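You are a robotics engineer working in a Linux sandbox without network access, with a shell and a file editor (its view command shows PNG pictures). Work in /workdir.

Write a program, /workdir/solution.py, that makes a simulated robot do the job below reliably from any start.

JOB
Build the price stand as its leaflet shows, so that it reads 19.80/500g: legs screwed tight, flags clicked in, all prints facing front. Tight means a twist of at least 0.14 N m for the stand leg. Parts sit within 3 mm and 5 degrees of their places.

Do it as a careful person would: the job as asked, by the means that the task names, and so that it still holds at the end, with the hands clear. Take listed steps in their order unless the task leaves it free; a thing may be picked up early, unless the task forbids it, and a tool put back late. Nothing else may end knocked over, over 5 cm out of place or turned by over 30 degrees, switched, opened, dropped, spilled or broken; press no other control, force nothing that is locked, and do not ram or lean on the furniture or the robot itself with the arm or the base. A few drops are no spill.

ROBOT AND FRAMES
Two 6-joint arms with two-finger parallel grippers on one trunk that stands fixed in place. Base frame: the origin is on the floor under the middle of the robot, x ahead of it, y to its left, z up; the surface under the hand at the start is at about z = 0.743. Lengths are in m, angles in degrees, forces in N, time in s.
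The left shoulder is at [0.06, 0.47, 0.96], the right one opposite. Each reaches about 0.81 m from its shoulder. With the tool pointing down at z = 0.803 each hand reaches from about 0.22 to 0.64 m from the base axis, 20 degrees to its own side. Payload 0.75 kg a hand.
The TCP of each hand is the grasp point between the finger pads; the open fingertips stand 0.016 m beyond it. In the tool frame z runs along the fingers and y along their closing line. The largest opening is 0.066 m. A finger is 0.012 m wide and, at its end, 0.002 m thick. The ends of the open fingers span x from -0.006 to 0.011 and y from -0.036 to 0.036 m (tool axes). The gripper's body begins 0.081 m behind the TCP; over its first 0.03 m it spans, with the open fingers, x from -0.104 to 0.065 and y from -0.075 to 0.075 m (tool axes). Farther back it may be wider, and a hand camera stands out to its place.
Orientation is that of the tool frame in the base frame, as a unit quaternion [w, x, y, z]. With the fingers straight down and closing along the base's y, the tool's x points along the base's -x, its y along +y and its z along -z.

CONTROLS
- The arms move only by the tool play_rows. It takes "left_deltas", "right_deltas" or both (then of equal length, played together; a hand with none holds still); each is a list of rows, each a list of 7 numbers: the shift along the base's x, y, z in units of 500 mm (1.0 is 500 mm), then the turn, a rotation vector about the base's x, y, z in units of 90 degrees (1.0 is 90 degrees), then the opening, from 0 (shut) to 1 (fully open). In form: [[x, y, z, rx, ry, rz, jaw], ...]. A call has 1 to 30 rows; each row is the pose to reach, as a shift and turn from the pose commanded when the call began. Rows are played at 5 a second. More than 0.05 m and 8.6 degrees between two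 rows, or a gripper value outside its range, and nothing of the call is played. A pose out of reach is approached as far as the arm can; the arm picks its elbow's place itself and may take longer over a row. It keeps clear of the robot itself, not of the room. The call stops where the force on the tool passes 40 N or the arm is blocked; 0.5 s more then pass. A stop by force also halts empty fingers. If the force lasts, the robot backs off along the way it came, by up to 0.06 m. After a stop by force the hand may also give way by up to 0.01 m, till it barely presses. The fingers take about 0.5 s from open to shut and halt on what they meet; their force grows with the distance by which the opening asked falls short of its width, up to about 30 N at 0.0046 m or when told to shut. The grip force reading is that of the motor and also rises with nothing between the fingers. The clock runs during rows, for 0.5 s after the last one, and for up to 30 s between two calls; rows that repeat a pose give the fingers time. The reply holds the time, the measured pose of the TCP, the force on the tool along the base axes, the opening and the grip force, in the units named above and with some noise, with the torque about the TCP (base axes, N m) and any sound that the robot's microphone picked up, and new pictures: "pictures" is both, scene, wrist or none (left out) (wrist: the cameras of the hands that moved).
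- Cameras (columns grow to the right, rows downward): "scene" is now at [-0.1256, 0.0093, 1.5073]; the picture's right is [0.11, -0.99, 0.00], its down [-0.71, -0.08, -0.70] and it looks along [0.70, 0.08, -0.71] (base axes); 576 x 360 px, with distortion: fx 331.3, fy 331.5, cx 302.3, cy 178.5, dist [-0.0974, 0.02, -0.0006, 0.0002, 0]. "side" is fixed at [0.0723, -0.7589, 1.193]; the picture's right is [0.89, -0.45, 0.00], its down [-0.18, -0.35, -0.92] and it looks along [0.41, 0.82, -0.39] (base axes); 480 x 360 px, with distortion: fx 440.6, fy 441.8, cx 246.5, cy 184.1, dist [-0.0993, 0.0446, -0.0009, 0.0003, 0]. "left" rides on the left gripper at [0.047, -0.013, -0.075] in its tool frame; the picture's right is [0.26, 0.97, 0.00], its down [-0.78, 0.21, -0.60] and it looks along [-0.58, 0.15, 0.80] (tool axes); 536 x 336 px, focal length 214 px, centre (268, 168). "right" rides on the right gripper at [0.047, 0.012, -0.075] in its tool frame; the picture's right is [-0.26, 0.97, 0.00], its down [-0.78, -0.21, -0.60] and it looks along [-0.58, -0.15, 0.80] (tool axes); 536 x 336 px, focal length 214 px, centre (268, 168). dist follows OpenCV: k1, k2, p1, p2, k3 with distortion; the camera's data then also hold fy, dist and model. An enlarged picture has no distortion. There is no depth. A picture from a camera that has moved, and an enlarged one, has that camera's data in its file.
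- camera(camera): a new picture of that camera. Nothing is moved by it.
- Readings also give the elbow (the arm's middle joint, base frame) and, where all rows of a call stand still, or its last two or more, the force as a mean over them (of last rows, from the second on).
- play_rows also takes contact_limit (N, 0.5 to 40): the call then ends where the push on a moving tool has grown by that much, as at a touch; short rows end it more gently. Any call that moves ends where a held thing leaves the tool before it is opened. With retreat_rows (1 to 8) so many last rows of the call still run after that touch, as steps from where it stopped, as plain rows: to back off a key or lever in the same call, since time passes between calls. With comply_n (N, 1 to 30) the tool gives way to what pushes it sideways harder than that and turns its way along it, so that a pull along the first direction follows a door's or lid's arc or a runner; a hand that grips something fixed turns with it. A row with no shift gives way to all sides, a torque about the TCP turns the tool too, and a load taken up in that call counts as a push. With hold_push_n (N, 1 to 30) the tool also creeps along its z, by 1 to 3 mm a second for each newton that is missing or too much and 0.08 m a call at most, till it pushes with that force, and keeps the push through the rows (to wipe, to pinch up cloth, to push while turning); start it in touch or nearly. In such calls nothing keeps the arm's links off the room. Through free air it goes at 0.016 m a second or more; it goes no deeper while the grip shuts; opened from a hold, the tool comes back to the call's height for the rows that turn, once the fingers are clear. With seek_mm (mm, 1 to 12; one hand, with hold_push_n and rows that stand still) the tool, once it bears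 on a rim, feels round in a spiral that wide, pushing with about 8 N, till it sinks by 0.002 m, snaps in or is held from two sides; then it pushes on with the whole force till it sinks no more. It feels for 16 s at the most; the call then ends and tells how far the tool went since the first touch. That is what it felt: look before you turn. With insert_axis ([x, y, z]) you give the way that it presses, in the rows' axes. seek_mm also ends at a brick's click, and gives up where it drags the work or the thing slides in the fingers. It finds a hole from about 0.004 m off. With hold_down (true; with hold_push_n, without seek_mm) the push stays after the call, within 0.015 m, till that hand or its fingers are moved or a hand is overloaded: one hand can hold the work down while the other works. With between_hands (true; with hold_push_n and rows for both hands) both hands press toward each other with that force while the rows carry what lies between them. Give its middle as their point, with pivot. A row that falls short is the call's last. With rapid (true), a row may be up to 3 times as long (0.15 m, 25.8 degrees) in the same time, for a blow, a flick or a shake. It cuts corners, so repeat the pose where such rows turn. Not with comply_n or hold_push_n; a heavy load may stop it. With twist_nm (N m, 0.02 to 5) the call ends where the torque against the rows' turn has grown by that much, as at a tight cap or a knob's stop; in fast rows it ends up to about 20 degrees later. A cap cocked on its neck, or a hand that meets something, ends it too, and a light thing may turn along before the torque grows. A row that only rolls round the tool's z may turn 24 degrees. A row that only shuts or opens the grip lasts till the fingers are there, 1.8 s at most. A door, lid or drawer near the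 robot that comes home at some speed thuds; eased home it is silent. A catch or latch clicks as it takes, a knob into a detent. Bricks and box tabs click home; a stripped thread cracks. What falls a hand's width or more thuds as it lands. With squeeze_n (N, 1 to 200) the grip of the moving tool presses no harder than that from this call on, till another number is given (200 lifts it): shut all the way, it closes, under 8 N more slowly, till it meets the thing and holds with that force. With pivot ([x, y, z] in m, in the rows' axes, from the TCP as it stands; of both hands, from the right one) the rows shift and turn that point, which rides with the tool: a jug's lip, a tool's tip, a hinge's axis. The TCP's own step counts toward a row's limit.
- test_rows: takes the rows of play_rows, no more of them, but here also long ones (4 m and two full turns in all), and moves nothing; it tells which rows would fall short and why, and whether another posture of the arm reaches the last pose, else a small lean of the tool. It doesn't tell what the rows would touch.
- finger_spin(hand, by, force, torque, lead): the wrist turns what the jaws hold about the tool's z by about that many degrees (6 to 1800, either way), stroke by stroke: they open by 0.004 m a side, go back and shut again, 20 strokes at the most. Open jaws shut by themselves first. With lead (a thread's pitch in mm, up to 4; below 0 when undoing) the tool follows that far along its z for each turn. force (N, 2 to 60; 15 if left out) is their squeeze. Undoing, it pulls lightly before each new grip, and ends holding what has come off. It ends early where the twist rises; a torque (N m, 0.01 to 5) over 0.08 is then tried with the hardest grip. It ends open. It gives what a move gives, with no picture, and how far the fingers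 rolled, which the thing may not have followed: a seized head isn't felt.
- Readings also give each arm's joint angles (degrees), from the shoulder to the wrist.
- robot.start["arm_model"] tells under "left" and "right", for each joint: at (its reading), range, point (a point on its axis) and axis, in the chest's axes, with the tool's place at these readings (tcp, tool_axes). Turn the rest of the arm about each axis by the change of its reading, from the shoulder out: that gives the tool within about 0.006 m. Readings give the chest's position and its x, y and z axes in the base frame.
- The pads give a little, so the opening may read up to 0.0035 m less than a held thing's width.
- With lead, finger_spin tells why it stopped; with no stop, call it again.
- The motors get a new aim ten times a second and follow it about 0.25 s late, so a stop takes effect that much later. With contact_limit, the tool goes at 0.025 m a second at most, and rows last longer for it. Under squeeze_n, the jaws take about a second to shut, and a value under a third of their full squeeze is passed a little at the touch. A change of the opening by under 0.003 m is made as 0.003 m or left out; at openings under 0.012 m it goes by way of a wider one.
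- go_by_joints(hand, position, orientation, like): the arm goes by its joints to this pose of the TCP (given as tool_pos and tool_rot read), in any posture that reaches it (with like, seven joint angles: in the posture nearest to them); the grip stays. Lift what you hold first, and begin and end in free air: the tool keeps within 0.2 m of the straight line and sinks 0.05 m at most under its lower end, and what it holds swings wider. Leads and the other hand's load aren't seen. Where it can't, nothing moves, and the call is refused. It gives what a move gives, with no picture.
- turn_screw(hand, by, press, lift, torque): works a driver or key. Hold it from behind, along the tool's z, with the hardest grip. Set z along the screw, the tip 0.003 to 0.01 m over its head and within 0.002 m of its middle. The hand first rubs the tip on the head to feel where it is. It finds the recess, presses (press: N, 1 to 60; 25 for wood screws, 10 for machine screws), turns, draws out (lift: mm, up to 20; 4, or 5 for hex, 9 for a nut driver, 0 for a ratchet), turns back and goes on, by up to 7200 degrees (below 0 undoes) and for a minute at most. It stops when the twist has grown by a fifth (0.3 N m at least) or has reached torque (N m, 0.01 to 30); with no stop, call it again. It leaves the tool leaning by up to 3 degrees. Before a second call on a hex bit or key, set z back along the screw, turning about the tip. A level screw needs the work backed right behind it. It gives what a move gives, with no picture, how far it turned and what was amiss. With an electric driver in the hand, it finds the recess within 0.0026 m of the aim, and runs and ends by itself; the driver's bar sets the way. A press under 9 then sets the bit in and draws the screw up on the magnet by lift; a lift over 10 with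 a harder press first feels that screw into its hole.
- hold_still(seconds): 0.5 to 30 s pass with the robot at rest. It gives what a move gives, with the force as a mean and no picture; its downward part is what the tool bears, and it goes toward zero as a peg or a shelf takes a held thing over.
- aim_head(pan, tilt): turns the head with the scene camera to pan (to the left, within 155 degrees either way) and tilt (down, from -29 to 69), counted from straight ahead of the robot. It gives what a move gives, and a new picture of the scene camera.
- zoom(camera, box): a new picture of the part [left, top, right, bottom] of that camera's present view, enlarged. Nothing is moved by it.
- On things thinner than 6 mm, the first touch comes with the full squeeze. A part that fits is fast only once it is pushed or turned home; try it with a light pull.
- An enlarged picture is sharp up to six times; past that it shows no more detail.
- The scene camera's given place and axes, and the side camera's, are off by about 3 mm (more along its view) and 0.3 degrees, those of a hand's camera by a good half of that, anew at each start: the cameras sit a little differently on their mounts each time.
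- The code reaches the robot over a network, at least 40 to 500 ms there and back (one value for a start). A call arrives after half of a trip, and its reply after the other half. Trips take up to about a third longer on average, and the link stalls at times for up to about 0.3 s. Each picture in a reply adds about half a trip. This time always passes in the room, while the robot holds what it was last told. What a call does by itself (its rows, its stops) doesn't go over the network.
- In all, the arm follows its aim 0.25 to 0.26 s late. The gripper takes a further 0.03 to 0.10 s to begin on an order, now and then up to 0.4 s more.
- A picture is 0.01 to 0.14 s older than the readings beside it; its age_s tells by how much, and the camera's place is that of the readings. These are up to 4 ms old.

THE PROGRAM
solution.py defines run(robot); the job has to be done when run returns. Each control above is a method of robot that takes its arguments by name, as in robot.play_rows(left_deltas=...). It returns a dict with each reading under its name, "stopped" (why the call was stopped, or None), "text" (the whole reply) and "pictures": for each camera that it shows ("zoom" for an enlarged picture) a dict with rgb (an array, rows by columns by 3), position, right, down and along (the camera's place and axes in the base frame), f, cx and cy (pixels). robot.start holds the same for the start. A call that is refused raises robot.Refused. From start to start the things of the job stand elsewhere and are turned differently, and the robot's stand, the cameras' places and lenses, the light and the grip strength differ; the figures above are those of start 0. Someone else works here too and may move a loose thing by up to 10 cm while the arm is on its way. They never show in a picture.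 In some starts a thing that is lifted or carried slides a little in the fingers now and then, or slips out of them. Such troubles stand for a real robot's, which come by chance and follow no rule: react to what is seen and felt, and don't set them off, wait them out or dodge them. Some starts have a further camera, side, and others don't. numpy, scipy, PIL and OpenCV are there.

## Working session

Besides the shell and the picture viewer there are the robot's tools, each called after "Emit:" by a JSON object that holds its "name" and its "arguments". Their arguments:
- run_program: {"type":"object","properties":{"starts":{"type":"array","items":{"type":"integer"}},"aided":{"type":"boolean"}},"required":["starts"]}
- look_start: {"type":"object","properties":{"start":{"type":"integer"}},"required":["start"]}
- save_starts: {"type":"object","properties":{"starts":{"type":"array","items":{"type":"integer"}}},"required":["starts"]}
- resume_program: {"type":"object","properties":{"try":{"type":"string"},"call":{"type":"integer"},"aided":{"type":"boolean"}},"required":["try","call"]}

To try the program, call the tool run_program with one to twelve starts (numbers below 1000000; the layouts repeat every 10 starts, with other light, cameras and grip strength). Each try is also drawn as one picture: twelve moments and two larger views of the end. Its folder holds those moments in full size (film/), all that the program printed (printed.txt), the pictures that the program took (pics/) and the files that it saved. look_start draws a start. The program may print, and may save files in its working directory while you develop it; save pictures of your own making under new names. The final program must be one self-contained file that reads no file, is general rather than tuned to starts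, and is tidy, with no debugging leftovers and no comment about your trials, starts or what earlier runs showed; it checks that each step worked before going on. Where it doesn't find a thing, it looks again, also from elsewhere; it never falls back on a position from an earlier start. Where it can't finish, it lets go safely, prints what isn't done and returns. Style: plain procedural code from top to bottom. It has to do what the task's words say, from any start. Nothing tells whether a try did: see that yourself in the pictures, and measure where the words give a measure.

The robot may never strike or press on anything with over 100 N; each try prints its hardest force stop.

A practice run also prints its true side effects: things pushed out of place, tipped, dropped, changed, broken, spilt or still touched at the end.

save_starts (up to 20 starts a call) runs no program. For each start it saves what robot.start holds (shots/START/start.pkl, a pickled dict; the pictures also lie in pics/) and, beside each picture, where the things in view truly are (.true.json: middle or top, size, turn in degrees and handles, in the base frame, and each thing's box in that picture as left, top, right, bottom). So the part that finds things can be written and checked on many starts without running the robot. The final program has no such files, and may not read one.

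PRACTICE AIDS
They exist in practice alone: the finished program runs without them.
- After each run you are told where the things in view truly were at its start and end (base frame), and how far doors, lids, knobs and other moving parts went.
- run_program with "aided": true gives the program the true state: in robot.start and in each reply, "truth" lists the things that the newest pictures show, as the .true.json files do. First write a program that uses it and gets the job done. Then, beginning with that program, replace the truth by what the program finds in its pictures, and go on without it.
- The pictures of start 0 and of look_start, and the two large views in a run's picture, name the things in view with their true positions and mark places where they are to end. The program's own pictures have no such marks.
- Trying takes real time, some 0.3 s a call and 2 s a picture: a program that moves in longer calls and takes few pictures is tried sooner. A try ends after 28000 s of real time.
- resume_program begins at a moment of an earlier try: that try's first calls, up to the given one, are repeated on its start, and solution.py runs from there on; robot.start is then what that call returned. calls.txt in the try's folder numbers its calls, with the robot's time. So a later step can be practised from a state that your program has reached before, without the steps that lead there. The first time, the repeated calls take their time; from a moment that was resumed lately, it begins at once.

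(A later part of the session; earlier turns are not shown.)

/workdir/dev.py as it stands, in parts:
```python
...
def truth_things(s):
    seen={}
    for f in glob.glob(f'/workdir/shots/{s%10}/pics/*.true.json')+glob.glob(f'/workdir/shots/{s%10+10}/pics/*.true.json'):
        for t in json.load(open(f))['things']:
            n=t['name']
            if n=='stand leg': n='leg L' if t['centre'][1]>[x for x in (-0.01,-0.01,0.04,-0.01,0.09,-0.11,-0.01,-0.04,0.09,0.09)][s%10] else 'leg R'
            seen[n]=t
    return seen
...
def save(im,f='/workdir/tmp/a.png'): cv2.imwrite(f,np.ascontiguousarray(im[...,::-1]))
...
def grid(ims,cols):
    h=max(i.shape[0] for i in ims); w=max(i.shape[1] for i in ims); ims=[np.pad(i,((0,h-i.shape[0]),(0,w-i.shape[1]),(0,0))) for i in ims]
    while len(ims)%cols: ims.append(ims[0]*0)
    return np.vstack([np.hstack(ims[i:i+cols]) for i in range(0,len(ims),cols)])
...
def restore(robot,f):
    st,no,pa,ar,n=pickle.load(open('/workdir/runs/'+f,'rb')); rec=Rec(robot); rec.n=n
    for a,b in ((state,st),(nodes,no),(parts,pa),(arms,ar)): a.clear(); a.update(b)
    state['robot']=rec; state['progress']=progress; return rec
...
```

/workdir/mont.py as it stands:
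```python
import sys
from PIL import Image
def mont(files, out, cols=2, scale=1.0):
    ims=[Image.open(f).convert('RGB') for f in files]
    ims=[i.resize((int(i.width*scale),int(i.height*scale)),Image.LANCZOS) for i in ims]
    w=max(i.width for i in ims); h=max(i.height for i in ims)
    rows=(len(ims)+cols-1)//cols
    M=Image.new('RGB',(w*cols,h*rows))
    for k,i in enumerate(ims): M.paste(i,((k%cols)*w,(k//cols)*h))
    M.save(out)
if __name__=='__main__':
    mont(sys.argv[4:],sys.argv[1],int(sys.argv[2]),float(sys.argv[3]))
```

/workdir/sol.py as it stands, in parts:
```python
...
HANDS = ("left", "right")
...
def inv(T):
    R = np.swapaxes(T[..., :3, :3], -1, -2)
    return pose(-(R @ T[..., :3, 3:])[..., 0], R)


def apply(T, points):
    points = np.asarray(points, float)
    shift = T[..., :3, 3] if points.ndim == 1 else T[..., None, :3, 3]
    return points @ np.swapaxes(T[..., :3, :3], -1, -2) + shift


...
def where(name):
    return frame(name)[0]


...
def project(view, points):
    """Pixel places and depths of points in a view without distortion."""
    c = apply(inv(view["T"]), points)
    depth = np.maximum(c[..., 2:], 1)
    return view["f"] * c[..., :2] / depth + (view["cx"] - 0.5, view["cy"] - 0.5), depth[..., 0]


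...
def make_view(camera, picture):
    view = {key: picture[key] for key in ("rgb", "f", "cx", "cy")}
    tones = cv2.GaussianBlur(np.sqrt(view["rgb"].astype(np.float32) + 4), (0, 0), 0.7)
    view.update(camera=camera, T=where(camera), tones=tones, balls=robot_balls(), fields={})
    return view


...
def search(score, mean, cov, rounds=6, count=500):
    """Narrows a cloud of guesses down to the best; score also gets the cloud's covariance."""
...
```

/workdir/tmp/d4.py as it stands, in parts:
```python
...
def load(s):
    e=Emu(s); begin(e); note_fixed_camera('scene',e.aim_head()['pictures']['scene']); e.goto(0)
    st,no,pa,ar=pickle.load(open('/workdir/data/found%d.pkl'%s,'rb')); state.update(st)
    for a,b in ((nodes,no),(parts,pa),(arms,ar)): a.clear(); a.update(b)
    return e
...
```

```bash
cd /workdir && grep -A200 "fit point" runs/020_start109/log.txt | grep "plan ->\|stopped\|put\|PROG" | cut -c1-200 | sed -n 3,9p; grep snap runs/020_start109/log.txt | cut -c1-100;  grep -A200 "fit yuan" runs/020_start100/log.txt | grep -v "  part" | cut -c1-220 | head -100
```

```text
  move 449 right 6 miss [ -5.8  -1.9 -34.3] open 9.0 [ 110.2 -227.4   29.4   -2.3   -7.7   -3.4] inhand [  11.3   -0.    29.6  110.4 -110.4  -29.6] stopped in row 8 (right hand): the force on the tool
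## 456 plan -> {hand=right tool=[ 113.1 -230.4   60.5 -100.1  112.3   17.4] width=10.00 cost=8.21 target=[-37.3   7.8 109.6   0.   -1.5  -2.2] final=True} cpu 0
   TEXT 469 stopped in row 7 (right hand): the force on the tool passed its limit at 40 N (the readings are from after the stop); the commanded pose is now the measured one
  move 469 right 6 miss [ -5.6  -1.7 -34.3] open 9.4 [ 110.4 -228.8   28.9   -2.8   -8.2   -5.5] inhand [  11.3   -0.    29.6  110.4 -110.4  -29.6] stopped in row 7 (right hand): the force on the tool
## 476 plan -> {hand=right tool=[ 108.7 -224.5   57.3  176.4   -5.9   31.8] width=16.00 cost=6.02 target=[-135. -140.   28.    0.    0.   90.] final=False} cpu 1
## 491 plan -> {hand=right tool=[ 109.5 -224.6   93.8  176.6   -4.8   32.8] width=16.00 cost=7.01 target=[-135. -140.   28.    0.    0.   90.] final=False} cpu 1
## 491 t=765 put tile16 board [-135. -140.   28.    0.    0.   90.] 0
   TEXT 749 heard: snap
   TEXT 789 heard: snap
# 323 t=531 fit yuan
## 323 t=531 plan tile30 5 [-34.3 102.1 109.7  -0.1  -0.7  -0.6]
## 323 plan -> {hand=right tool=[ 209.  -171.     9.5 -167.2  -27.8  -45. ] width=30.00 cost=29.55 target=[ 120.  -150.     5.   -35.2   84.9   35.2] final=False} cpu 6
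>> 323 yuan tile30 5 take right False 29.55
## 323 t=531 grip tile30 5 {hand=right tool=[ 209.  -171.     9.5 -167.2  -27.8  -45. ] width=30.00 cost=29.55 target=[ 120.  -150.     5.   -35.2   84.9   35.2] final=False}
  move 325 right 47 miss [-0.3  0.8  1.7] open 38.5  
  look 327 scene board 0.93 rail 1.00 card 1.00 *tile30_5 1.00
  look 328 right board 1.00 *tile30_5 1.00
  move 329 right 6 miss [-0.8 -0.2  2.6] open 38.5  
  look 330 scene board 0.94 rail 1.00 card 1.00 *tile30_5 1.00
  look 331 right board 0.99 *tile30_5 1.00
  move 332 right 4 miss [-1.2  1.4  0. ] open 38.5  
  look 333 scene board 0.93 rail 1.00 card 1.00 *tile30_5 0.96
  look 334 right board 1.00 *tile30_5 1.00
## 335 grip -> True cpu 1
  move 336 right 6 miss [1.6 1.3 2.5] open 29.0 [ 203.1 -170.2   35.2  -14.8   88.7   15.2] inhand [-12.5   0.    7.5  90.    0.  155.9] 
  look 337 scene board 0.90 rail 1.00 card 1.00 *tile30_5 0.91
  look 338 right board 1.00 *tile30_5 0.95
## 338 t=559 plan tile30 5 [-34.1 102.  109.7  -0.1  -0.3  -0.6]
## 338 plan -> {hand=right tool=[ 209.6 -167.9   47.9 -166.5  -28.   -45.2] width=30.00 cost=27.21 target=[ 120.  -150.     5.   -35.2   84.9   35.2] final=False} cpu 6
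>> 338 yuan tile30 5 held right False 27.21
## 338 t=559 put tile30 5 board [ 120.  -150.     5.   -35.2   84.9   35.2] 0
  move 341 right 52 miss [ 1.5 -0.9  0. ] open 29.0 [ 121.3 -150.7   24.8  -34.6   84.6   35. ] inhand [-12.6   0.3   8.1  90.1  -0.3 154.4] 
  look 343 scene board 0.90 rail 1.00 card 1.00 round 1.00 tile16 1.00 *tile30_5 0.95
  look 344 right board 0.99 *tile30_5 0.92
  move 345 right 3 miss [ 0.6 -0.7  0.4] open 29.0 [ 120.9 -150.6    8.3  -35.3   84.9   34.9] inhand [-12.4   0.3   8.2  90.   -1.  155.2] 
  look 346 scene board 0.92 rail 1.00 card 1.00 round 0.96 *tile30_5 0.93
  look 347 right board 0.91 *tile30_5 0.97
  move 348 right 3 miss [2.2 1.  3.1] open 29.0 [ 122.2 -148.9    5.   -34.8   84.6   35.2] inhand [-12.5   0.3   8.1  89.7  -1.  155.3] 
  look 349 scene board 0.89 rail 1.00 card 1.00 round 0.96 *tile30_5 0.91
  look 350 right board 0.84 *tile30_5 0.99
### 350 t=583 let_go tile30 5 board
  move 353 right 6 miss [0.8 1.1 1.2] open 39.0  
  look 354 scene board 0.92 rail 1.00 foot 1.00 card 1.00 star 0.94 round 0.95 tile30_4 0.95 tile16 0.90 *tile30_5 0.92
  look 355 right board 0.98 *tile30_5 1.00
### 355 let_go -> None cpu 0
## 355 put -> True cpu 1
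## 355 t=588 plan tile30 5 [-33.9 102.  109.6  -0.1  -0.4  -0.7]
## 355 plan -> {hand=right tool=[ 135.2 -136.6   21.4  -64.6  157.7    4.8] width=30.00 cost=19.50 target=[  45.  -140.     5.    35.2   84.9  -35.2] final=False} cpu 6
>> 355 yuan tile30 5 take right False 19.50
## 355 t=588 grip tile30 5 {hand=right tool=[ 135.2 -136.6   21.4  -64.6  157.7    4.8] width=30.00 cost=19.50 target=[  45.  -140.     5.    35.2   84.9  -35.2] final=False}
  move 357 right 28 miss [-1.7  4.   2. ] open 39.0  
  look 359 scene board 0.92 rail 1.00 foot 1.00 card 0.99 star 0.90 round 0.93 tile30_4 0.93 tile16 0.81 *tile30_5 0.95
  look 360 right board 0.95 *tile30_5 1.00
  move 361 right 6 miss [-0.9  2.3  3.1] open 39.0  
  look 362 scene board 0.93 rail 1.00 foot 1.00 card 0.99 star 0.90 round 0.94 tile30_4 0.95 tile16 0.81 *tile30_5 0.94
  look 363 right board 0.89 *tile30_5 0.99
  move 364 right 4 miss [0.8 1.7 4.9] open 39.0  
  look 365 scene board 0.92 rail 0.99 foot 1.00 card 0.99 star 0.89 round 0.95 tile30_4 0.95 tile16 0.80 *tile30_5 0.94
  look 366 right board 0.92 *tile30_5 0.96
   TEXT 367 stopped in row 3 (right hand): the held thing left the tool; the commanded pose is now the measured one
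### 369 t=612 lose tile30 5
  move 370 right 5 miss [-0.   1.5  2.9] open 43.0  
## 370 grip -> False cpu 1
## 370 t=614 survey
  move 371 right 13 miss [2.3 1.3 0.2] open 43.0  
  look 374 scene board 0.97 rail 0.95 foot 1.00 card 0.88 star 0.83 round 0.88 tile44 0.90 tile30_0 1.00 tile30_1 1.00 tile30_2 0.98 tile30_3 0.76 tile30_4 0.95 tile30_6 0.76 tile16 0.84
### 375 t=618 adopt {kind=tile30 rest=lying mark=1.85}
## 375 survey -> None cpu 2
## 375 t=618 plan tile30 5 [-33.9 102.  109.5  -0.1  -0.4  -0.7]
## 375 plan -> {hand=right tool=[ 134.7 -136.2   21.1  -70.6  155.1    5.8] width=30.00 cost=19.59 target=[  45.  -140.     5.    35.2   84.9  -35.2] final=False} cpu 6
>> 375 yuan tile30 5 take right False 19.59
## 375 t=618 grip tile30 5 {hand=right tool=[ 134.7 -136.2   21.1  -70.6  155.1    5.8] width=30.00 cost=19.59 target=[  45.  -140.     5.    35.2   84.9  -35.2] final=False}
  move 376 right 13 miss [-1.  -1.4 -3.3] open 39.0  
  look 378 scene board 0.93 rail 0.99 foot 1.00 card 1.00 star 0.89 round 0.92 tile30_4 0.90 tile16 0.81 *tile30_5 0.96
  look 379 right board 0.93 *tile30_5 1.00
  move 380 right 5 miss [ 1.3 -0.  -1.8] open 39.0  
  look 381 scene board 0.92 rail 0.99 foot 1.00 card 1.00 star 0.90 round 0.93 tile30_4 0.93 tile16 0.79 *tile30_5 0.78
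  look 382 right board 0.94 *tile30_5 1.00
  move 383 right 3 miss [-1.5 -0.3 -3.8] open 39.0  
  look 384 scene board 0.90 rail 1.00 foot 1.00 card 0.99 star 0.89 round 0.93 tile30_4 0.98 tile16 0.81 *tile30_5 0.92
  look 385 right board 0.90 *tile30_5 0.98
## 386 grip -> True cpu 1
  move 387 right 6 miss [-0.6 -0.2 -3.7] open 29.0 [ 120.5 -148.9   32.6  -37.9   84.6   37.9] inhand [ 19.  -0.  13.  -0. -80.   0.] 
  look 388 scene board 0.92 rail 1.00 card 1.00 star 0.96 round 0.96 tile16 0.78 *tile30_5 0.91
  look 389 right board 0.83 *tile30_5 0.93
## 389 t=640 plan tile30 5 [-33.8 102.  109.3  -0.1  -0.4  -0.7]
## 389 plan -> None cpu 6
## 389 t=640 clear_way tile30 5 yuan
### 389 t=640 plan tile30 5 [-33.8 102.  109.3  -0.1  -0.4  -0.7] [card]
### 389 plan -> None cpu 6
### 389 t=640 plan tile30 5 [-33.8 102.  109.3  -0.1  -0.4  -0.7] [tile16]
### 389 plan -> None cpu 6
### 389 t=640 plan tile30 5 [-33.8 102.  109.3  -0.1  -0.4  -0.7] [tile30 7]
### 389 plan -> None cpu 6
### 389 t=640 plan tile30 5 [-33.8 102.  109.3  -0.1  -0.4  -0.7] [star]
### 389 plan -> None cpu 6
### 389 t=640 plan tile30 5 [-33.8 102.  109.3  -0.1  -0.4  -0.7] [tile16 card]
### 389 plan -> None cpu 6
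### 389 t=640 plan tile30 5 [-33.8 102.  109.3  -0.1  -0.4  -0.7] [tile30 7 tile16 card]
### 389 plan -> None cpu 6
## 389 clear_way -> False cpu 35
## 389 t=640 plan tile30 5 [-33.8 102.  109.3  -0.1  -0.4  -0.7]
## 389 plan -> None cpu 6
## 389 t=640 clear_way tile30 5 yuan
### 389 t=640 plan tile30 5 [-33.8 102.  109.3  -0.1  -0.4  -0.7] [card]
### 389 plan -> None cpu 6
### 389 t=640 plan tile30 5 [-33.8 102.  109.3  -0.1  -0.4  -0.7] [tile16]
### 389 plan -> None cpu 6
### 389 t=640 plan tile30 5 [-33.8 102.  109.3  -0.1  -0.4  -0.7] [tile30 7]
```

```bash
cd /workdir && cat > tmp/q3.py <<'EOF'
import re,numpy as np,sys,glob
np.set_printoptions(precision=2,suppress=True)
for f in sorted(glob.glob(sys.argv[1]+'*/log.txt')):
    L=open(f).read().split('\n'); out=[];allm={'left':[],'right':[]}
    last=None
    for l in L:
        m=re.match(r'  move (\d+) (\w+) (\d+) miss \[(.*?)\]',l)
        if m: last=(int(m[1]),m[2],np.array(m[4].split(),float)); allm[m[2]].append(last[2])
        if re.search(r'grip -> ',l): out.append('%d%s:%s'%(last[0],last[1][0],','.join('%.1f'%x for x in last[2])))
    print(f,' '.join(out)); print({h:np.percentile(np.abs(v),[50,90],axis=0).round(1).tolist() for h,v in allm.items()})
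EOF
python3 tmp/q3.py runs/020; grep -A150 "fit card" runs/020_start102/log.txt | grep -v "  part\|look" | cut -c1-200 | head -60
```

```text
runs/020_start100/log.txt 66l:1.5,-0.2,-0.9 96l:1.3,-0.5,-0.6 196r:-0.6,0.6,-0.1 298r:-0.5,1.3,-0.8 332r:-1.2,1.4,0.0 370r:-0.0,1.5,2.9 383r:-1.5,-0.3,-3.8
{'left': [[0.6, 0.8, 1.2], [1.6, 2.0, 3.0]], 'right': [[0.8, 0.8, 1.2], [2.2, 1.9, 3.4]]}
runs/020_start102/log.txt 49l:-0.8,0.7,-0.7 79l:-1.2,0.6,-1.9 185r:1.4,0.7,1.1 377l:0.8,1.8,0.4 411r:0.2,0.3,-0.7 443l:-1.4,-0.9,-1.8 480r:0.6,-1.9,-0.8 509r:-0.1,-0.7,0.7 547r:-0.3,0.1,1.5 580l:-0.2,-0.6,1.0 604l:0.8,0.2,1.1 620l:0.6,0.2,1.6 651r:-1.1,-0.0,-0.8 688l:0.4,0.1,0.3 721l:0.3,1.2,-1.5 758l:0.5,1.3,2.3 794l:0.5,0.8,-0.4 827l:1.2,1.0,1.0 857l:1.0,0.5,-1.1 895l:0.4,-1.1,-0.2 926r:0.5,0.3,0.2 964l:0.2,-0.4,-1.0 976r:-0.6,0.3,0.2
{'left': [[0.6, 0.5, 1.4], [1.4, 1.4, 4.0]], 'right': [[0.6, 0.5, 1.0], [1.3, 1.3, 2.6]]}
runs/020_start107/log.txt 64l:-0.3,2.8,-1.3 210r:-1.1,-0.7,-0.5 345r:-1.3,0.6,2.4 375r:1.9,1.5,0.8 411l:1.6,0.7,1.4 444r:-2.1,-0.9,0.2 478r:0.5,-1.5,0.2 512l:1.2,1.1,2.0 543l:1.3,0.1,1.4 576r:-0.1,-0.3,0.4 584r:-0.4,0.4,0.6 615l:-0.8,-0.2,-0.7 645r:-0.6,0.0,0.7 676r:0.4,0.4,0.5 707l:0.5,0.6,-2.9 744r:-0.5,0.2,0.8 778l:-0.2,0.5,-0.2 790r:-1.1,-1.5,-0.4
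{'left': [[0.8, 0.6, 1.4], [2.0, 1.5, 3.9]], 'right': [[0.7, 0.6, 1.2], [1.9, 1.6, 4.1]]}
runs/020_start109/log.txt 48l:-0.4,-0.0,-1.4 157r:0.2,-1.2,-0.8 293l:-1.6,-0.3,1.1 307l:0.3,0.8,-1.0 345l:-1.2,1.4,-3.0 380l:0.9,-1.2,0.9 414r:0.2,0.9,0.1 445r:-1.0,-0.3,-0.5 465r:-2.5,-0.7,-0.9 485r:-0.3,-0.2,1.4 518l:0.9,-0.7,1.0 555l:0.3,-0.2,0.4 589r:0.7,0.2,-0.1 623l:-0.3,-0.4,-0.8 653l:-0.5,-0.9,0.2 690l:0.5,-0.2,0.4 727r:0.2,-0.2,0.7 765l:-1.4,1.3,-0.4 777r:1.0,-2.0,2.1
{'left': [[0.7, 0.6, 1.2], [1.5, 1.7, 3.9]], 'right': [[0.6, 0.6, 0.8], [2.0, 1.7, 3.6]]}
# 713 t=995 fit card
## 713 t=995 plan card [-15.1  -0.7  82.    0.2  -1.1  -0.9]
## 713 plan -> {hand=left tool=[141.   12.1 119.   97.7 -98.5  47.1] width=5 cost=2.91 target=[-15.1  -0.7  82.    0.2  -1.1  -0.9] final=True} cpu 0
>> 713 card card take left True 2.91
## 713 t=995 grip card {hand=left tool=[141.   12.1 119.   97.7 -98.5  47.1] width=5 cost=2.91 target=[-15.1  -0.7  82.    0.2  -1.1  -0.9] final=True}
  move 714 left 8 miss [1.1 0.9 0.4] open 13.9  
  move 718 left 5 miss [-1.1 -0.4 -0.2] open 13.9  
  move 721 left 3 miss [ 0.3  1.2 -1.5] open 13.9  
## 724 grip -> True cpu 1
  move 725 left 6 miss [-1.4 -2.1  1.4] open 3.8 [142.5  -1.5  36.7  -0.1  -1.3   0.2] inhand [-82.8   0.   85.3 -97.5  97.5 -45.5] 
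## 727 t=1009 plan card [-15.3  -0.7  82.1   0.1  -1.   -0.9]
## 727 plan -> {hand=left tool=[139.7  10.8 154.6  97.5 -98.2  47. ] width=5 cost=4.01 target=[-15.3  -0.7  82.1   0.1  -1.   -0.9] final=True} cpu 0
>> 727 card card held left True 4.01
## 727 t=1009 put card rail [10.4  0.  19.8  0.   0.   0. ] 14.20
  move 728 left 7 miss [ 1.6 -0.2  1.2] open 3.8 [-14.2  -1.6 117.5  -0.2  -1.1  -0.8] inhand [-81.1   0.   85.6 -98.   97.4 -45.6] 
  move 732 left 4 miss [-0.6 -0.1 -1.7] open 3.8 [-17.1  -0.5  97.5   0.2  -0.6  -0.9] inhand [-81.4  -0.3  85.5 -97.9  97.3 -45.6] 
  move 735 left 1 miss [0.3 0.3 1.2] open 3.8 [-14.8  -0.3 100.6   0.2  -1.3  -0.8] inhand [-81.1  -0.2  85.7 -97.9  97.4 -45.5] 
  move 738 left 1 miss [-0.1  0.1  0. ] open 3.8 [-16.   -0.5  99.3   0.2  -0.9  -0.8] inhand [-81.3  -0.2  85.5 -97.8  97.4 -45.5] 
  move 741 left 5 miss [ 0.3 -0.3 -0.4] open 3.8 [-15.3  -0.6  88.9   0.3  -1.   -0.9] inhand [-81.3  -0.2  85.4 -97.8  97.3 -45.5] 
  move 742 left 4 miss [ 1.2 -0.4  2.9] open 3.8 [-13.9  -1.4  81.1  -0.   -1.2  -1. ] inhand [-81.3  -0.2  85.4 -97.8  97.3 -45.5] 
### 744 t=1024 let_go card rail
  move 747 left 6 miss [-0.5 -0.9  0.6] open 13.9  
### 749 let_go -> None cpu 1
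## 749 put -> True cpu 3
## 749 t=1029 plan card [-15.3  -0.7  82.1   0.1  -1.1  -0.9]
## 749 plan -> {hand=left tool=[-22.6  -3.  204.1 122.2 119.   -4.8] width=5 cost=0.06 target=[-15.3  -0.7  82.1   0.1  -1.1  -0.9] final=True} cpu 0
>> 749 card card take left True 0.06
## 749 t=1029 grip card {hand=left tool=[-22.6  -3.  204.1 122.2 119.   -4.8] width=5 cost=0.06 target=[-15.3  -0.7  82.1   0.1  -1.1  -0.9] final=True}
  move 751 left 28 miss [-0.3 -2.1 -1.6] open 13.9  
  move 755 left 5 miss [ 0.6 -0.6  3. ] open 13.9  
  move 758 left 4 miss [0.5 1.3 2.3] open 13.9  
## 761 grip -> True cpu 1
  move 762 left 6 miss [-0.6  0.1  4.7] open 3.8 [-12.3   0.  121.7   0.   -4.4  -0.4] inhand [  21.5   -0.   123.3 -122.  -122.    10.7] 
## 764 t=1048 plan card [-15.3  -0.7  82.1   0.1  -1.1  -0.9]
## 764 plan -> {hand=left tool=[-22.    0.1 246.3 120.9 119.2  -5.8] width=5 cost=3.04 target=[-15.3  -0.7  82.1   0.1  -1.1  -0.9] final=True} cpu 0
>> 764 card card held left True 3.04
## 764 t=1048 put card rail [10.4  0.  19.8  0.   0.   0. ] 14.20
  move 765 left 1 miss [1.5 0.3 5.9] open 3.8 [-13.7  -1.5 122.2  -0.3  -1.5  -0.6] inhand [  20.6    1.3  123.9 -122.1 -122.7   11.4] 
  move 769 left 4 miss [0.9 0.5 1.4] open 3.8 [-13.9  -0.2 100.9   0.   -1.5  -0.8] inhand [  20.5    1.1  123.8 -122.1 -122.6   11.2] 
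  move 772 left 1 miss [ 1.3  0.6 -0.6] open 3.8 [-13.6   0.2  98.8   0.3  -1.4  -0.5] inhand [  20.4    1.   123.8 -122.1 -122.6   11.1] 
  move 775 left 1 miss [0.5 0.  0.3] open 3.8 [-14.7  -0.5  99.7   0.2  -1.3  -0.9] inhand [  20.3    0.9  123.8 -122.1 -122.6   11.1] 
  move 778 left 5 miss [ 0.8 -0.2 -3.5] open 3.8 [-14.5  -0.6  85.8   0.2  -1.1  -0.8] inhand [  20.3    0.9  123.8 -122.1 -122.6   11.1] 
  move 779 left 3 miss [ 1.1 -0.1  3.4] open 3.8 [-13.   -1.7  81.6  -0.3  -1.6  -0.8] inhand [  20.3    0.9  123.8 -122.1 -122.6   11.1] 
### 781 t=1062 let_go card rail
  move 784 left 6 miss [-0.2 -0.9 -4.6] open 13.9  
### 786 let_go -> None cpu 0
## 786 put -> True cpu 2
## 786 t=1067 plan card [-15.2  -0.7  82.1   0.1  -1.1  -0.9]
## 786 plan -> {hand=left tool=[-21.8  -0.2 206.2 120.9 118.2  -4.9] width=5 cost=0.07 target=[-15.2  -0.7  82.1   0.1  -1.1  -0.9] final=True} cpu 0
>> 786 card card take left True 0.07
## 786 t=1067 grip card {hand=left tool=[-21.8  -0.2 206.2 120.9 118.2  -4.9] width=5 cost=0.07 target=[-15.2  -0.7  82.1   0.1  -1.1  -0.9] final=True}
  move 787 left 1 miss [-0.9 -1.8 -2.1] open 13.9  
  move 791 left 5 miss [-0.5  0.1  0.6] open 13.9  
  move 794 left 3 miss [ 0.5  0.8 -0.4] open 13.9  
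## 797 grip -> True cpu 1
  move 798 left 6 miss [-0.4  0.1  0.9] open 3.8 [-12.1   1.3 116.3   0.3  -5.3  -0.4] inhand [  21.5   -0.   123.3 -122.  -122.    10.7] 
## 800 t=1079 plan card [-15.2  -0.7  82.1   0.1  -1.2  -0.9]
## 800 plan -> {hand=left tool=[-23.6   1.  241.2 120.8 118.9  -4.6] width=5 cost=3.04 target=[-15.2  -0.7  82.1   0.1  -1.2  -0.9] final=True} cpu 0
>> 800 card card held left True 3.04
## 800 t=1079 put card rail [10.4  0.  19.8  0.   0.   0. ] 14.20
```

```bash
cd /workdir && for s in 109 102 107; do grep "part card\|part rail\|part star\|part round" runs/020_start$s/log.txt | tail -20 | cut -c1-90| awk 'NR<=4||NR>16'; echo; done; grep -A150 "fit card" runs/020_start102/log.txt | grep "look" | sed -n 14,24p | cut -c1-220; ls runs/020_start102/pics | sed -n '1,3p'; ls runs/020_start102/pics | wc -l; ls runs/020_start102/film
```

```text
   part card rail [11.3 -0.3 18.4 -0.1  0.7  0. ]  
   part star board [-124.9   60.1   16.6   -0.    -0.1   -0.2]  
   part round board [-125.   -60.    16.3   -0.    -0.2   -0.2]  
   part rail foot [ 1.1 -0.2 61.5 -0.1 -0.3  0.1]  
   part card rail [24.8 -0.1 19.2  0.1 -4.9  2.2]  
   part star rail [  0.3 136.2  34.9  -0.   -0.3  -0.3]  
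   part round rail [  -0.6 -136.6   35.5   -0.1    2.    -0.9]  
   part rail foot [ 1.3 -0.5 61.1  0.1 -1.3  0.3]  

   part card rail [11.6 -0.3 18.9 -0.1  1.   0.2]  
   part star board [-124.8   60.    16.4   -0.    -0.1   -0.2]  
   part round board [-124.3  -60.3   16.2   -0.1   -0.3    0. ]  
   part rail foot [ 1.9 -0.4 60.9  0.2  0.   0.1]  
   part card rail [ 9.3 -1.3 19.  -0.2  3.6 -0.5]  
   part star rail [  0.3 136.   34.4  -0.1  -0.5   0.3]  
   part round rail [  -1.  -136.4   34.8   -0.     1.7    0.2]  
   part rail foot [ 1.7 -0.4 61.   0.2 -0.1  0. ]  

   part card rail [11.4 -0.5 18.6 -0.  -1.6 -0.2]  
   part star board [-125.5   60.    15.9   -0.1    0.2    0.1]  
   part round board [-125.   -59.7   16.3    0.1    0.1    0.8]  
   part rail foot [ 0.6  0.1 61.5  0.1 -0.7  0.3]  
   part card rail [16.7  0.2 18.7 -0.4 -0.9 -0.5]  
   part star rail [ -0.3 136.5  33.1  -0.3   0.1  -1. ]  
   part round rail [   1.5 -132.    32.7    3.9    0.4    0.7]  
   part rail foot [ 0.5 -0.1 61.7 -0.  -0.9 -0.3]  

  look 737 left board 0.88 rail 0.96 foot 0.87 round 0.87 tile44 0.95 tile30_1 1.00 tile30_4 1.00 tile30_5 1.00 *card 0.99
  look 739 scene board 0.85 rail 0.91 star 0.95 round 0.99 leg_0 0.90 tile44 0.98 tile30_0 0.93 tile30_1 0.97 tile30_4 0.94 tile30_6 0.90 tile30_7 0.92 tile16 1.00 *card 1.00
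  look 740 left board 0.86 rail 0.97 foot 0.97 round 0.86 tile44 0.95 tile30_1 1.00 tile30_4 0.86 tile30_5 1.00 *card 0.98
  look 743 scene board 0.79 rail 0.90 foot 0.92 star 0.95 round 0.97 leg_0 0.90 tile44 0.98 tile30_0 0.82 tile30_1 0.96 tile30_4 0.89 tile30_6 0.93 tile30_7 0.91 tile16 0.86 *card 0.98
  look 744 left board 0.85 rail 1.00 round 0.86 tile44 0.94 tile30_1 1.00 tile30_4 0.86 tile30_5 0.98 tile30_6 0.83 *card 0.96
  look 748 scene board 0.93 rail 0.87 foot 0.96 star 0.91 round 0.93 tile44 0.98 tile30_0 0.88 tile30_1 0.84 tile30_2 1.00 tile30_3 0.89 tile30_4 0.93 tile30_6 0.76 tile30_7 0.91 tile16 0.88 *card 1.00
  look 749 left board 0.92 rail 0.95 foot 1.00 round 0.89 tile44 0.96 tile30_0 1.00 tile30_1 0.94 tile30_4 0.93 tile30_5 0.98 tile30_6 0.90 tile30_7 0.42 *card 0.82
  look 753 scene board 0.96 rail 0.84 foot 0.95 star 0.91 round 0.91 tile44 1.00 tile30_0 0.91 tile30_1 0.82 tile30_3 0.81 tile30_4 0.86 tile30_6 0.95 tile30_7 1.00 tile16 0.95 *card 1.00
  look 754 left board 1.00 rail 0.77 foot 1.00 round 0.77 tile30_0 0.87 tile30_6 1.00 tile30_7 0.86 tile16 0.98 *card 1.00
  look 756 scene board 0.95 rail 0.88 foot 0.96 star 0.90 round 0.93 tile44 0.99 tile30_0 1.00 tile30_1 0.83 tile30_3 0.84 tile30_4 0.98 tile30_6 0.99 tile30_7 1.00 tile16 0.91 *card 1.00
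  look 757 left board 1.00 rail 0.81 foot 1.00 round 0.77 tile30_0 1.00 tile30_7 0.98 tile16 1.00 *card 1.00
000_left.json
000_left.png
000_right.json
998
00_0s.png
01_48s.png
02_96s.png
03_139s.png
04_207s.png
05_290s.png
06_449s.png
07_617s.png
08_765s.png
09_903s.png
10_1113s.png
11_1285s.png
```

```bash
cd /workdir && python3 mont.py tmp/a.png 2 1.0 runs/020_start102/ov/0743* runs/020_start102/ov/0744* runs/020_start102/ov/0748* runs/020_start102/ov/0749*
```

```text
(no output)
```

View /workdir/tmp/a.png

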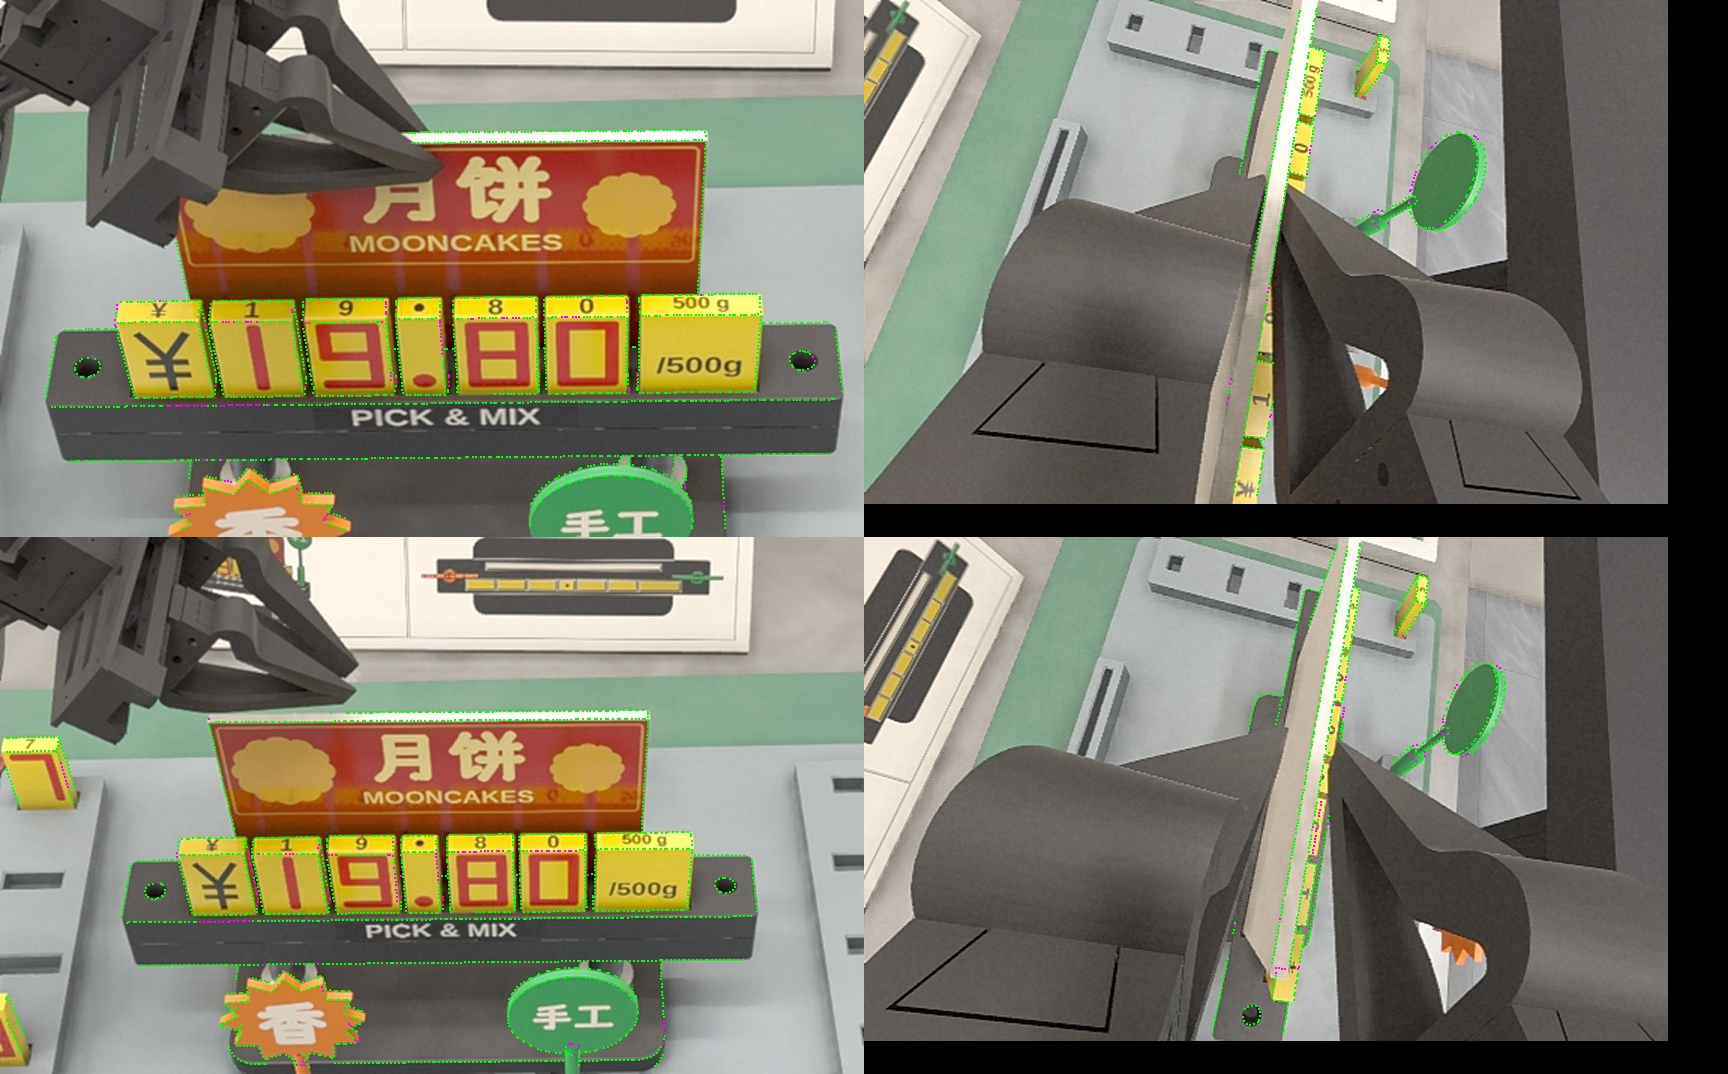

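```bash
cd /workdir && cat > tmp/q2.py <<'EOF'
from dev import *
t=truth_things(0)
for n in ('red name card','tile rail','point tile','orange star flag','green round flag','leg L'): print(n,{k:v for k,v in t[n].items() if k not in('name','box')})
print(json.load(open('/workdir/shots/0/pics/000_scene.true.json')).keys())
EOF
./py tmp/q2.py; ls runs/020_start102/ | head -30; ls runs/020_start102/pics | sed -n '10,16p'; grep -A60 "fit rail" runs/020_start102/log.txt | grep "look.*left" | cut -c1-100
```

```text
red name card {'centre': [0.595, -0.01, 0.814], 'size': [0.19, 0.005, 0.125], 'yaw': -90.0, 'tilt': 0, 'foot_top_z': [0.752, 0.877]}
tile rail {'centre': [0.535, -0.01, 0.768], 'size': [0.3, 0.038, 0.034], 'yaw': -90.0, 'tilt': 0, 'foot_top_z': [0.751, 0.785]}
point tile {'centre': [0.571, -0.235, 0.78], 'size': [0.016, 0.01, 0.056], 'yaw': -90.0, 'tilt': 0, 'foot_top_z': [0.752, 0.808]}
orange star flag {'centre': [0.33, 0.05, 0.832], 'size': [0.062, 0.014, 0.155], 'yaw': -90.0, 'tilt': 0, 'foot_top_z': [0.755, 0.91]}
green round flag {'centre': [0.33, -0.07, 0.831], 'size': [0.056, 0.014, 0.152], 'yaw': -90.0, 'tilt': 0, 'foot_top_z': [0.755, 0.907]}
leg L {'centre': [0.354, 0.127, 0.762], 'size': [0.028, 0.028, 0.063], 'yaw': -173.0, 'tilt': 97, 'foot_top_z': [0.74, 0.784]}
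dict_keys(['time_s', 'things'])
calls.txt
ck_card.pkl
ck_click.pkl
ck_eight.pkl
ck_leftleg.pkl
ck_nine.pkl
ck_one.pkl
ck_point.pkl
ck_rail.pkl
ck_ready.pkl
ck_rightleg.pkl
ck_round.pkl
ck_star.pkl
ck_weight.pkl
ck_yuan.pkl
ck_zero.pkl
film
film.png
log.txt
ov
pics
printed.txt
solution.py
003_zoom.png
006_zoom.json
006_zoom.png
010_scene.json
010_scene.png
011_zoom.json
011_zoom.png
  look 373 left board 0.98 foot 0.88 leg_0 1.00 tile30_3 0.97 tile30_4 0.96 *rail 0.87
  look 376 left board 0.98 foot 0.97 tile30_4 1.00 *rail 0.84
  look 379 left board 0.97 foot 0.99 tile30_4 0.95 *rail 0.87
  look 383 left board 0.96 foot 0.96 tile30_4 0.85 *rail 0.67
  look 387 left board 0.99 foot 0.98 round 0.80 tile30_7 0.92 *rail 0.79
  look 390 left board 0.99 foot 0.98 round 0.79 tile30_7 0.90 *rail 0.79
  look 393 left board 1.00 foot 0.96 round 0.78 tile30_7 1.00 *rail 0.80
  look 397 left board 0.96 foot 0.99 round 0.53 tile30_7 0.99 *rail 0.74
  look 402 left board 0.98 foot 1.00 round 0.81 tile44 0.93 tile30_2 1.00 tile30_7 1.00 *rail 0.87
```

```bash
cd /workdir && cat > tmp/q2.py <<'EOF'
from dev import *
class R: start=None; Refused=ValueError
ims=[]
for run in ('020_start102','020_start109','020_start107'):
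    rec=restore(R,run+'/ck_rail.pkl'); n=rec.n
    for k,cam in ((n,None),(n-1,'scene')):
        f='/workdir/runs/%s/pics/%03d_zoom'%(run,k); j=json.load(open(f+'.json')); rgb=cv2.imread(f+'.png')[...,::-1].copy()
        cam=cam or min(HANDS,key=lambda h:np.linalg.norm(where(h)[:3,3]))+' camera'
        v=make_view(cam,dict(rgb=rgb,f=j.get('f',j.get('fx')),cx=j['cx'],cy=j['cy']))
        x,y=np.mgrid[24:-24:-0.2,160:-160:-0.2]
        px=project(v,apply(where('rail'),np.c_[x.ravel(),y.ravel(),0*x.ravel()+34]))[0].reshape(x.shape+(2,))
        im=cv2.remap(rgb,px.astype(np.float32),None,cv2.INTER_CUBIC); im=(255*(im/255.)**0.5).astype(np.uint8)
        for xx in (19,13.1,7.6,-4.2,-14.9,-19): im[int((24-xx)*5),::12]=(255,0,0)
        ims.append(im); print(cam,apply(inv(where('rail')),v['T'][:3,3]))
save(grid(ims,1))
EOF
./py tmp/q2.py
```

```text
Traceback (most recent call last):
  File "/workdir/tmp/q2.py", line 7, in <module>
    f='/workdir/runs/%s/pics/%03d_zoom'%(run,k); j=json.load(open(f+'.json')); rgb=cv2.imread(f+'.png')[...,::-1].copy()
                                                             ~~~~^^^^^^^^^^^
FileNotFoundError: [Errno 2] No such file or directory: '/workdir/runs/020_start102/pics/402_zoom.json'
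```

View /workdir/tmp/a.png

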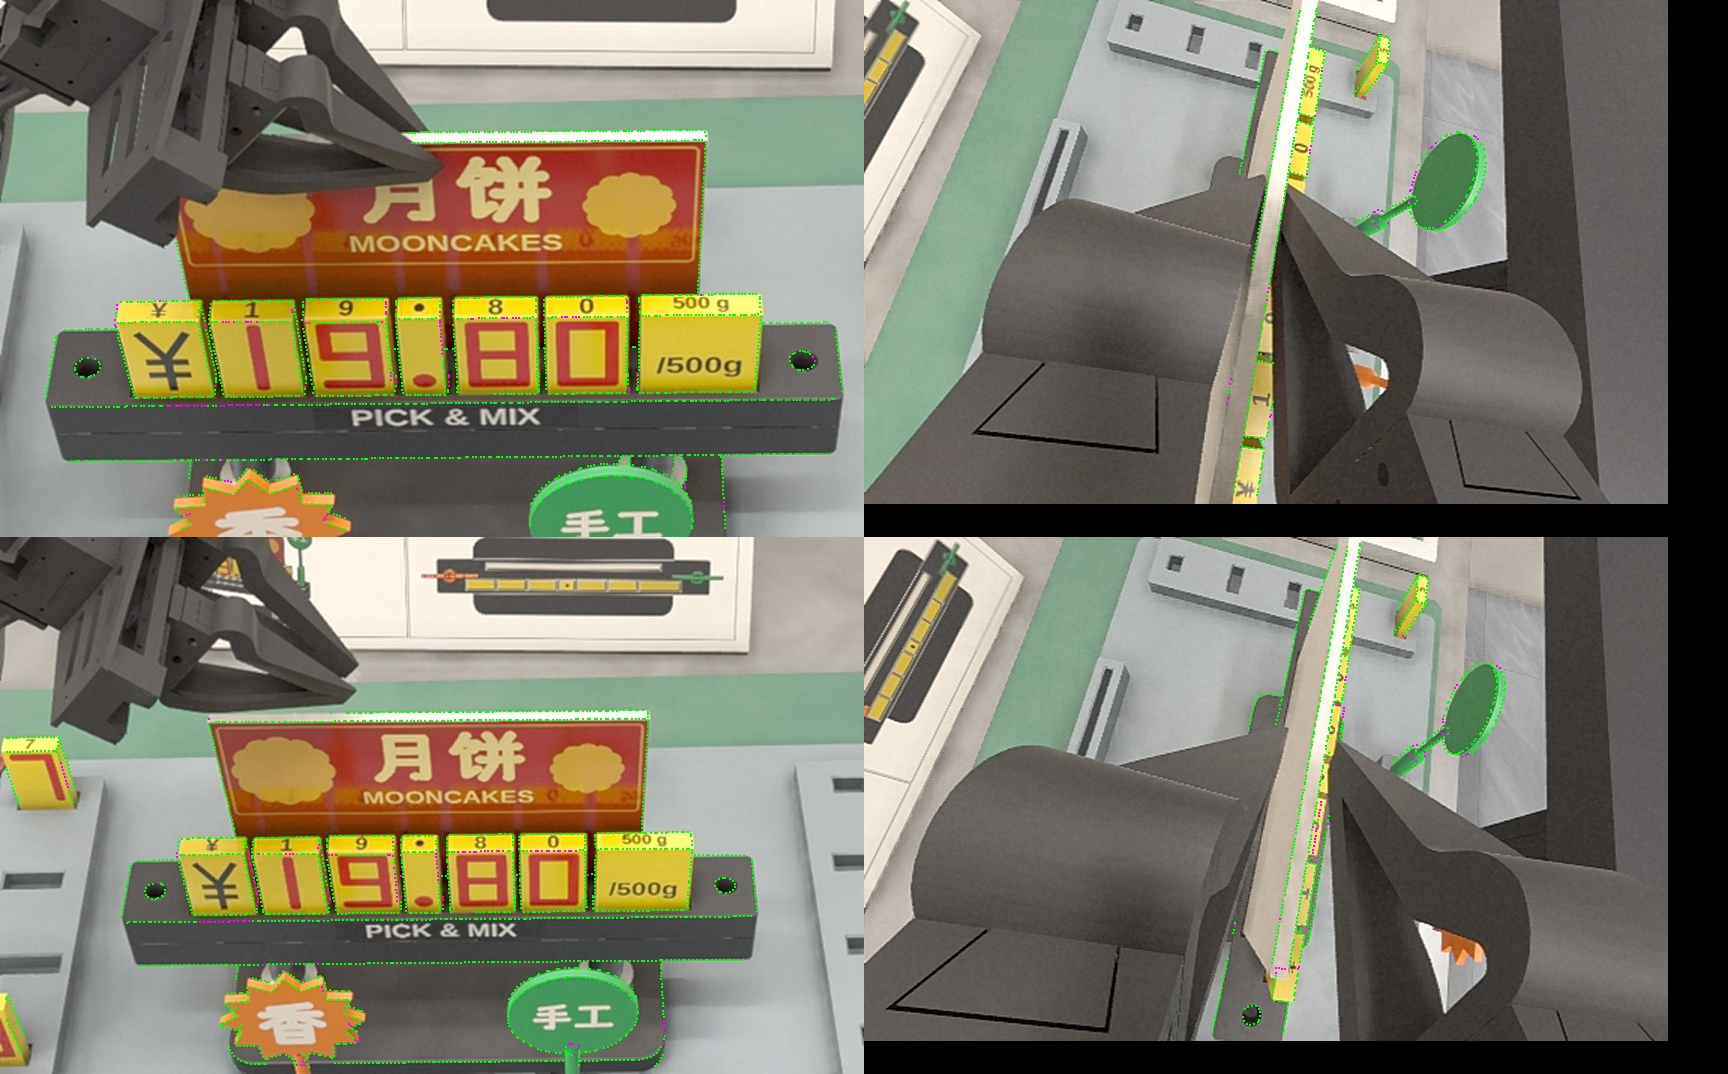

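```bash
cd /workdir && ls runs/020_start102/pics | grep json | awk -F_ '{print $1}' | sort -n | tail -3;  ls runs/020_start102/pics | grep "^\(39\|40\)" | grep png | tr '\n' ' '; sed -n 398,404p runs/020_start102/calls.txt | cut -c1-150; du -sh runs; df -h . | tail -1
```

```text
1049
1053
1054
407_zoom.png 408_zoom.png 398 616.3 s play_rows
399 617.5 s play_rows
400 619.9 s play_rows
401 620.0 s zoom
402 620.4 s zoom
403 624.9 s play_rows
404 628.3 s play_rows
1.9G	runs
/dev/vda        252G  3.5G   78G   5% /
```

```bash
cd /workdir && python3 - <<'EOF'
import re
s=open('tmp/q2.py').read()
s=s.replace("    for k,cam in ((n,None),(n-1,'scene')):\n        f='/workdir/runs/%s/pics/%03d_zoom'%(run,k);",
"""    z=[int(l.split()[0]) for l in open('/workdir/runs/%s/calls.txt'%run) if 'zoom' in l]; fs=sorted(glob.glob('/workdir/runs/%s/pics/*_zoom.json'%run),key=lambda f:int(f.split('/')[-1].split('_')[0]))
    for k,cam in ((n,None),(n-1,'scene')):
        f=fs[z.index(k)][:-5];""")
open('tmp/q2.py','w').write(s)
EOF
./py tmp/q2.py
```

```text
left camera [  0.59   5.96 172.  ]
scene [-552.87  -52.3   695.02]
left camera [-27.18 -45.57 157.53]
scene [-556.21 -107.99  694.61]
right camera [ -34.29 -100.97  121.66]
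scene [-606.87   41.21  693.68]
```

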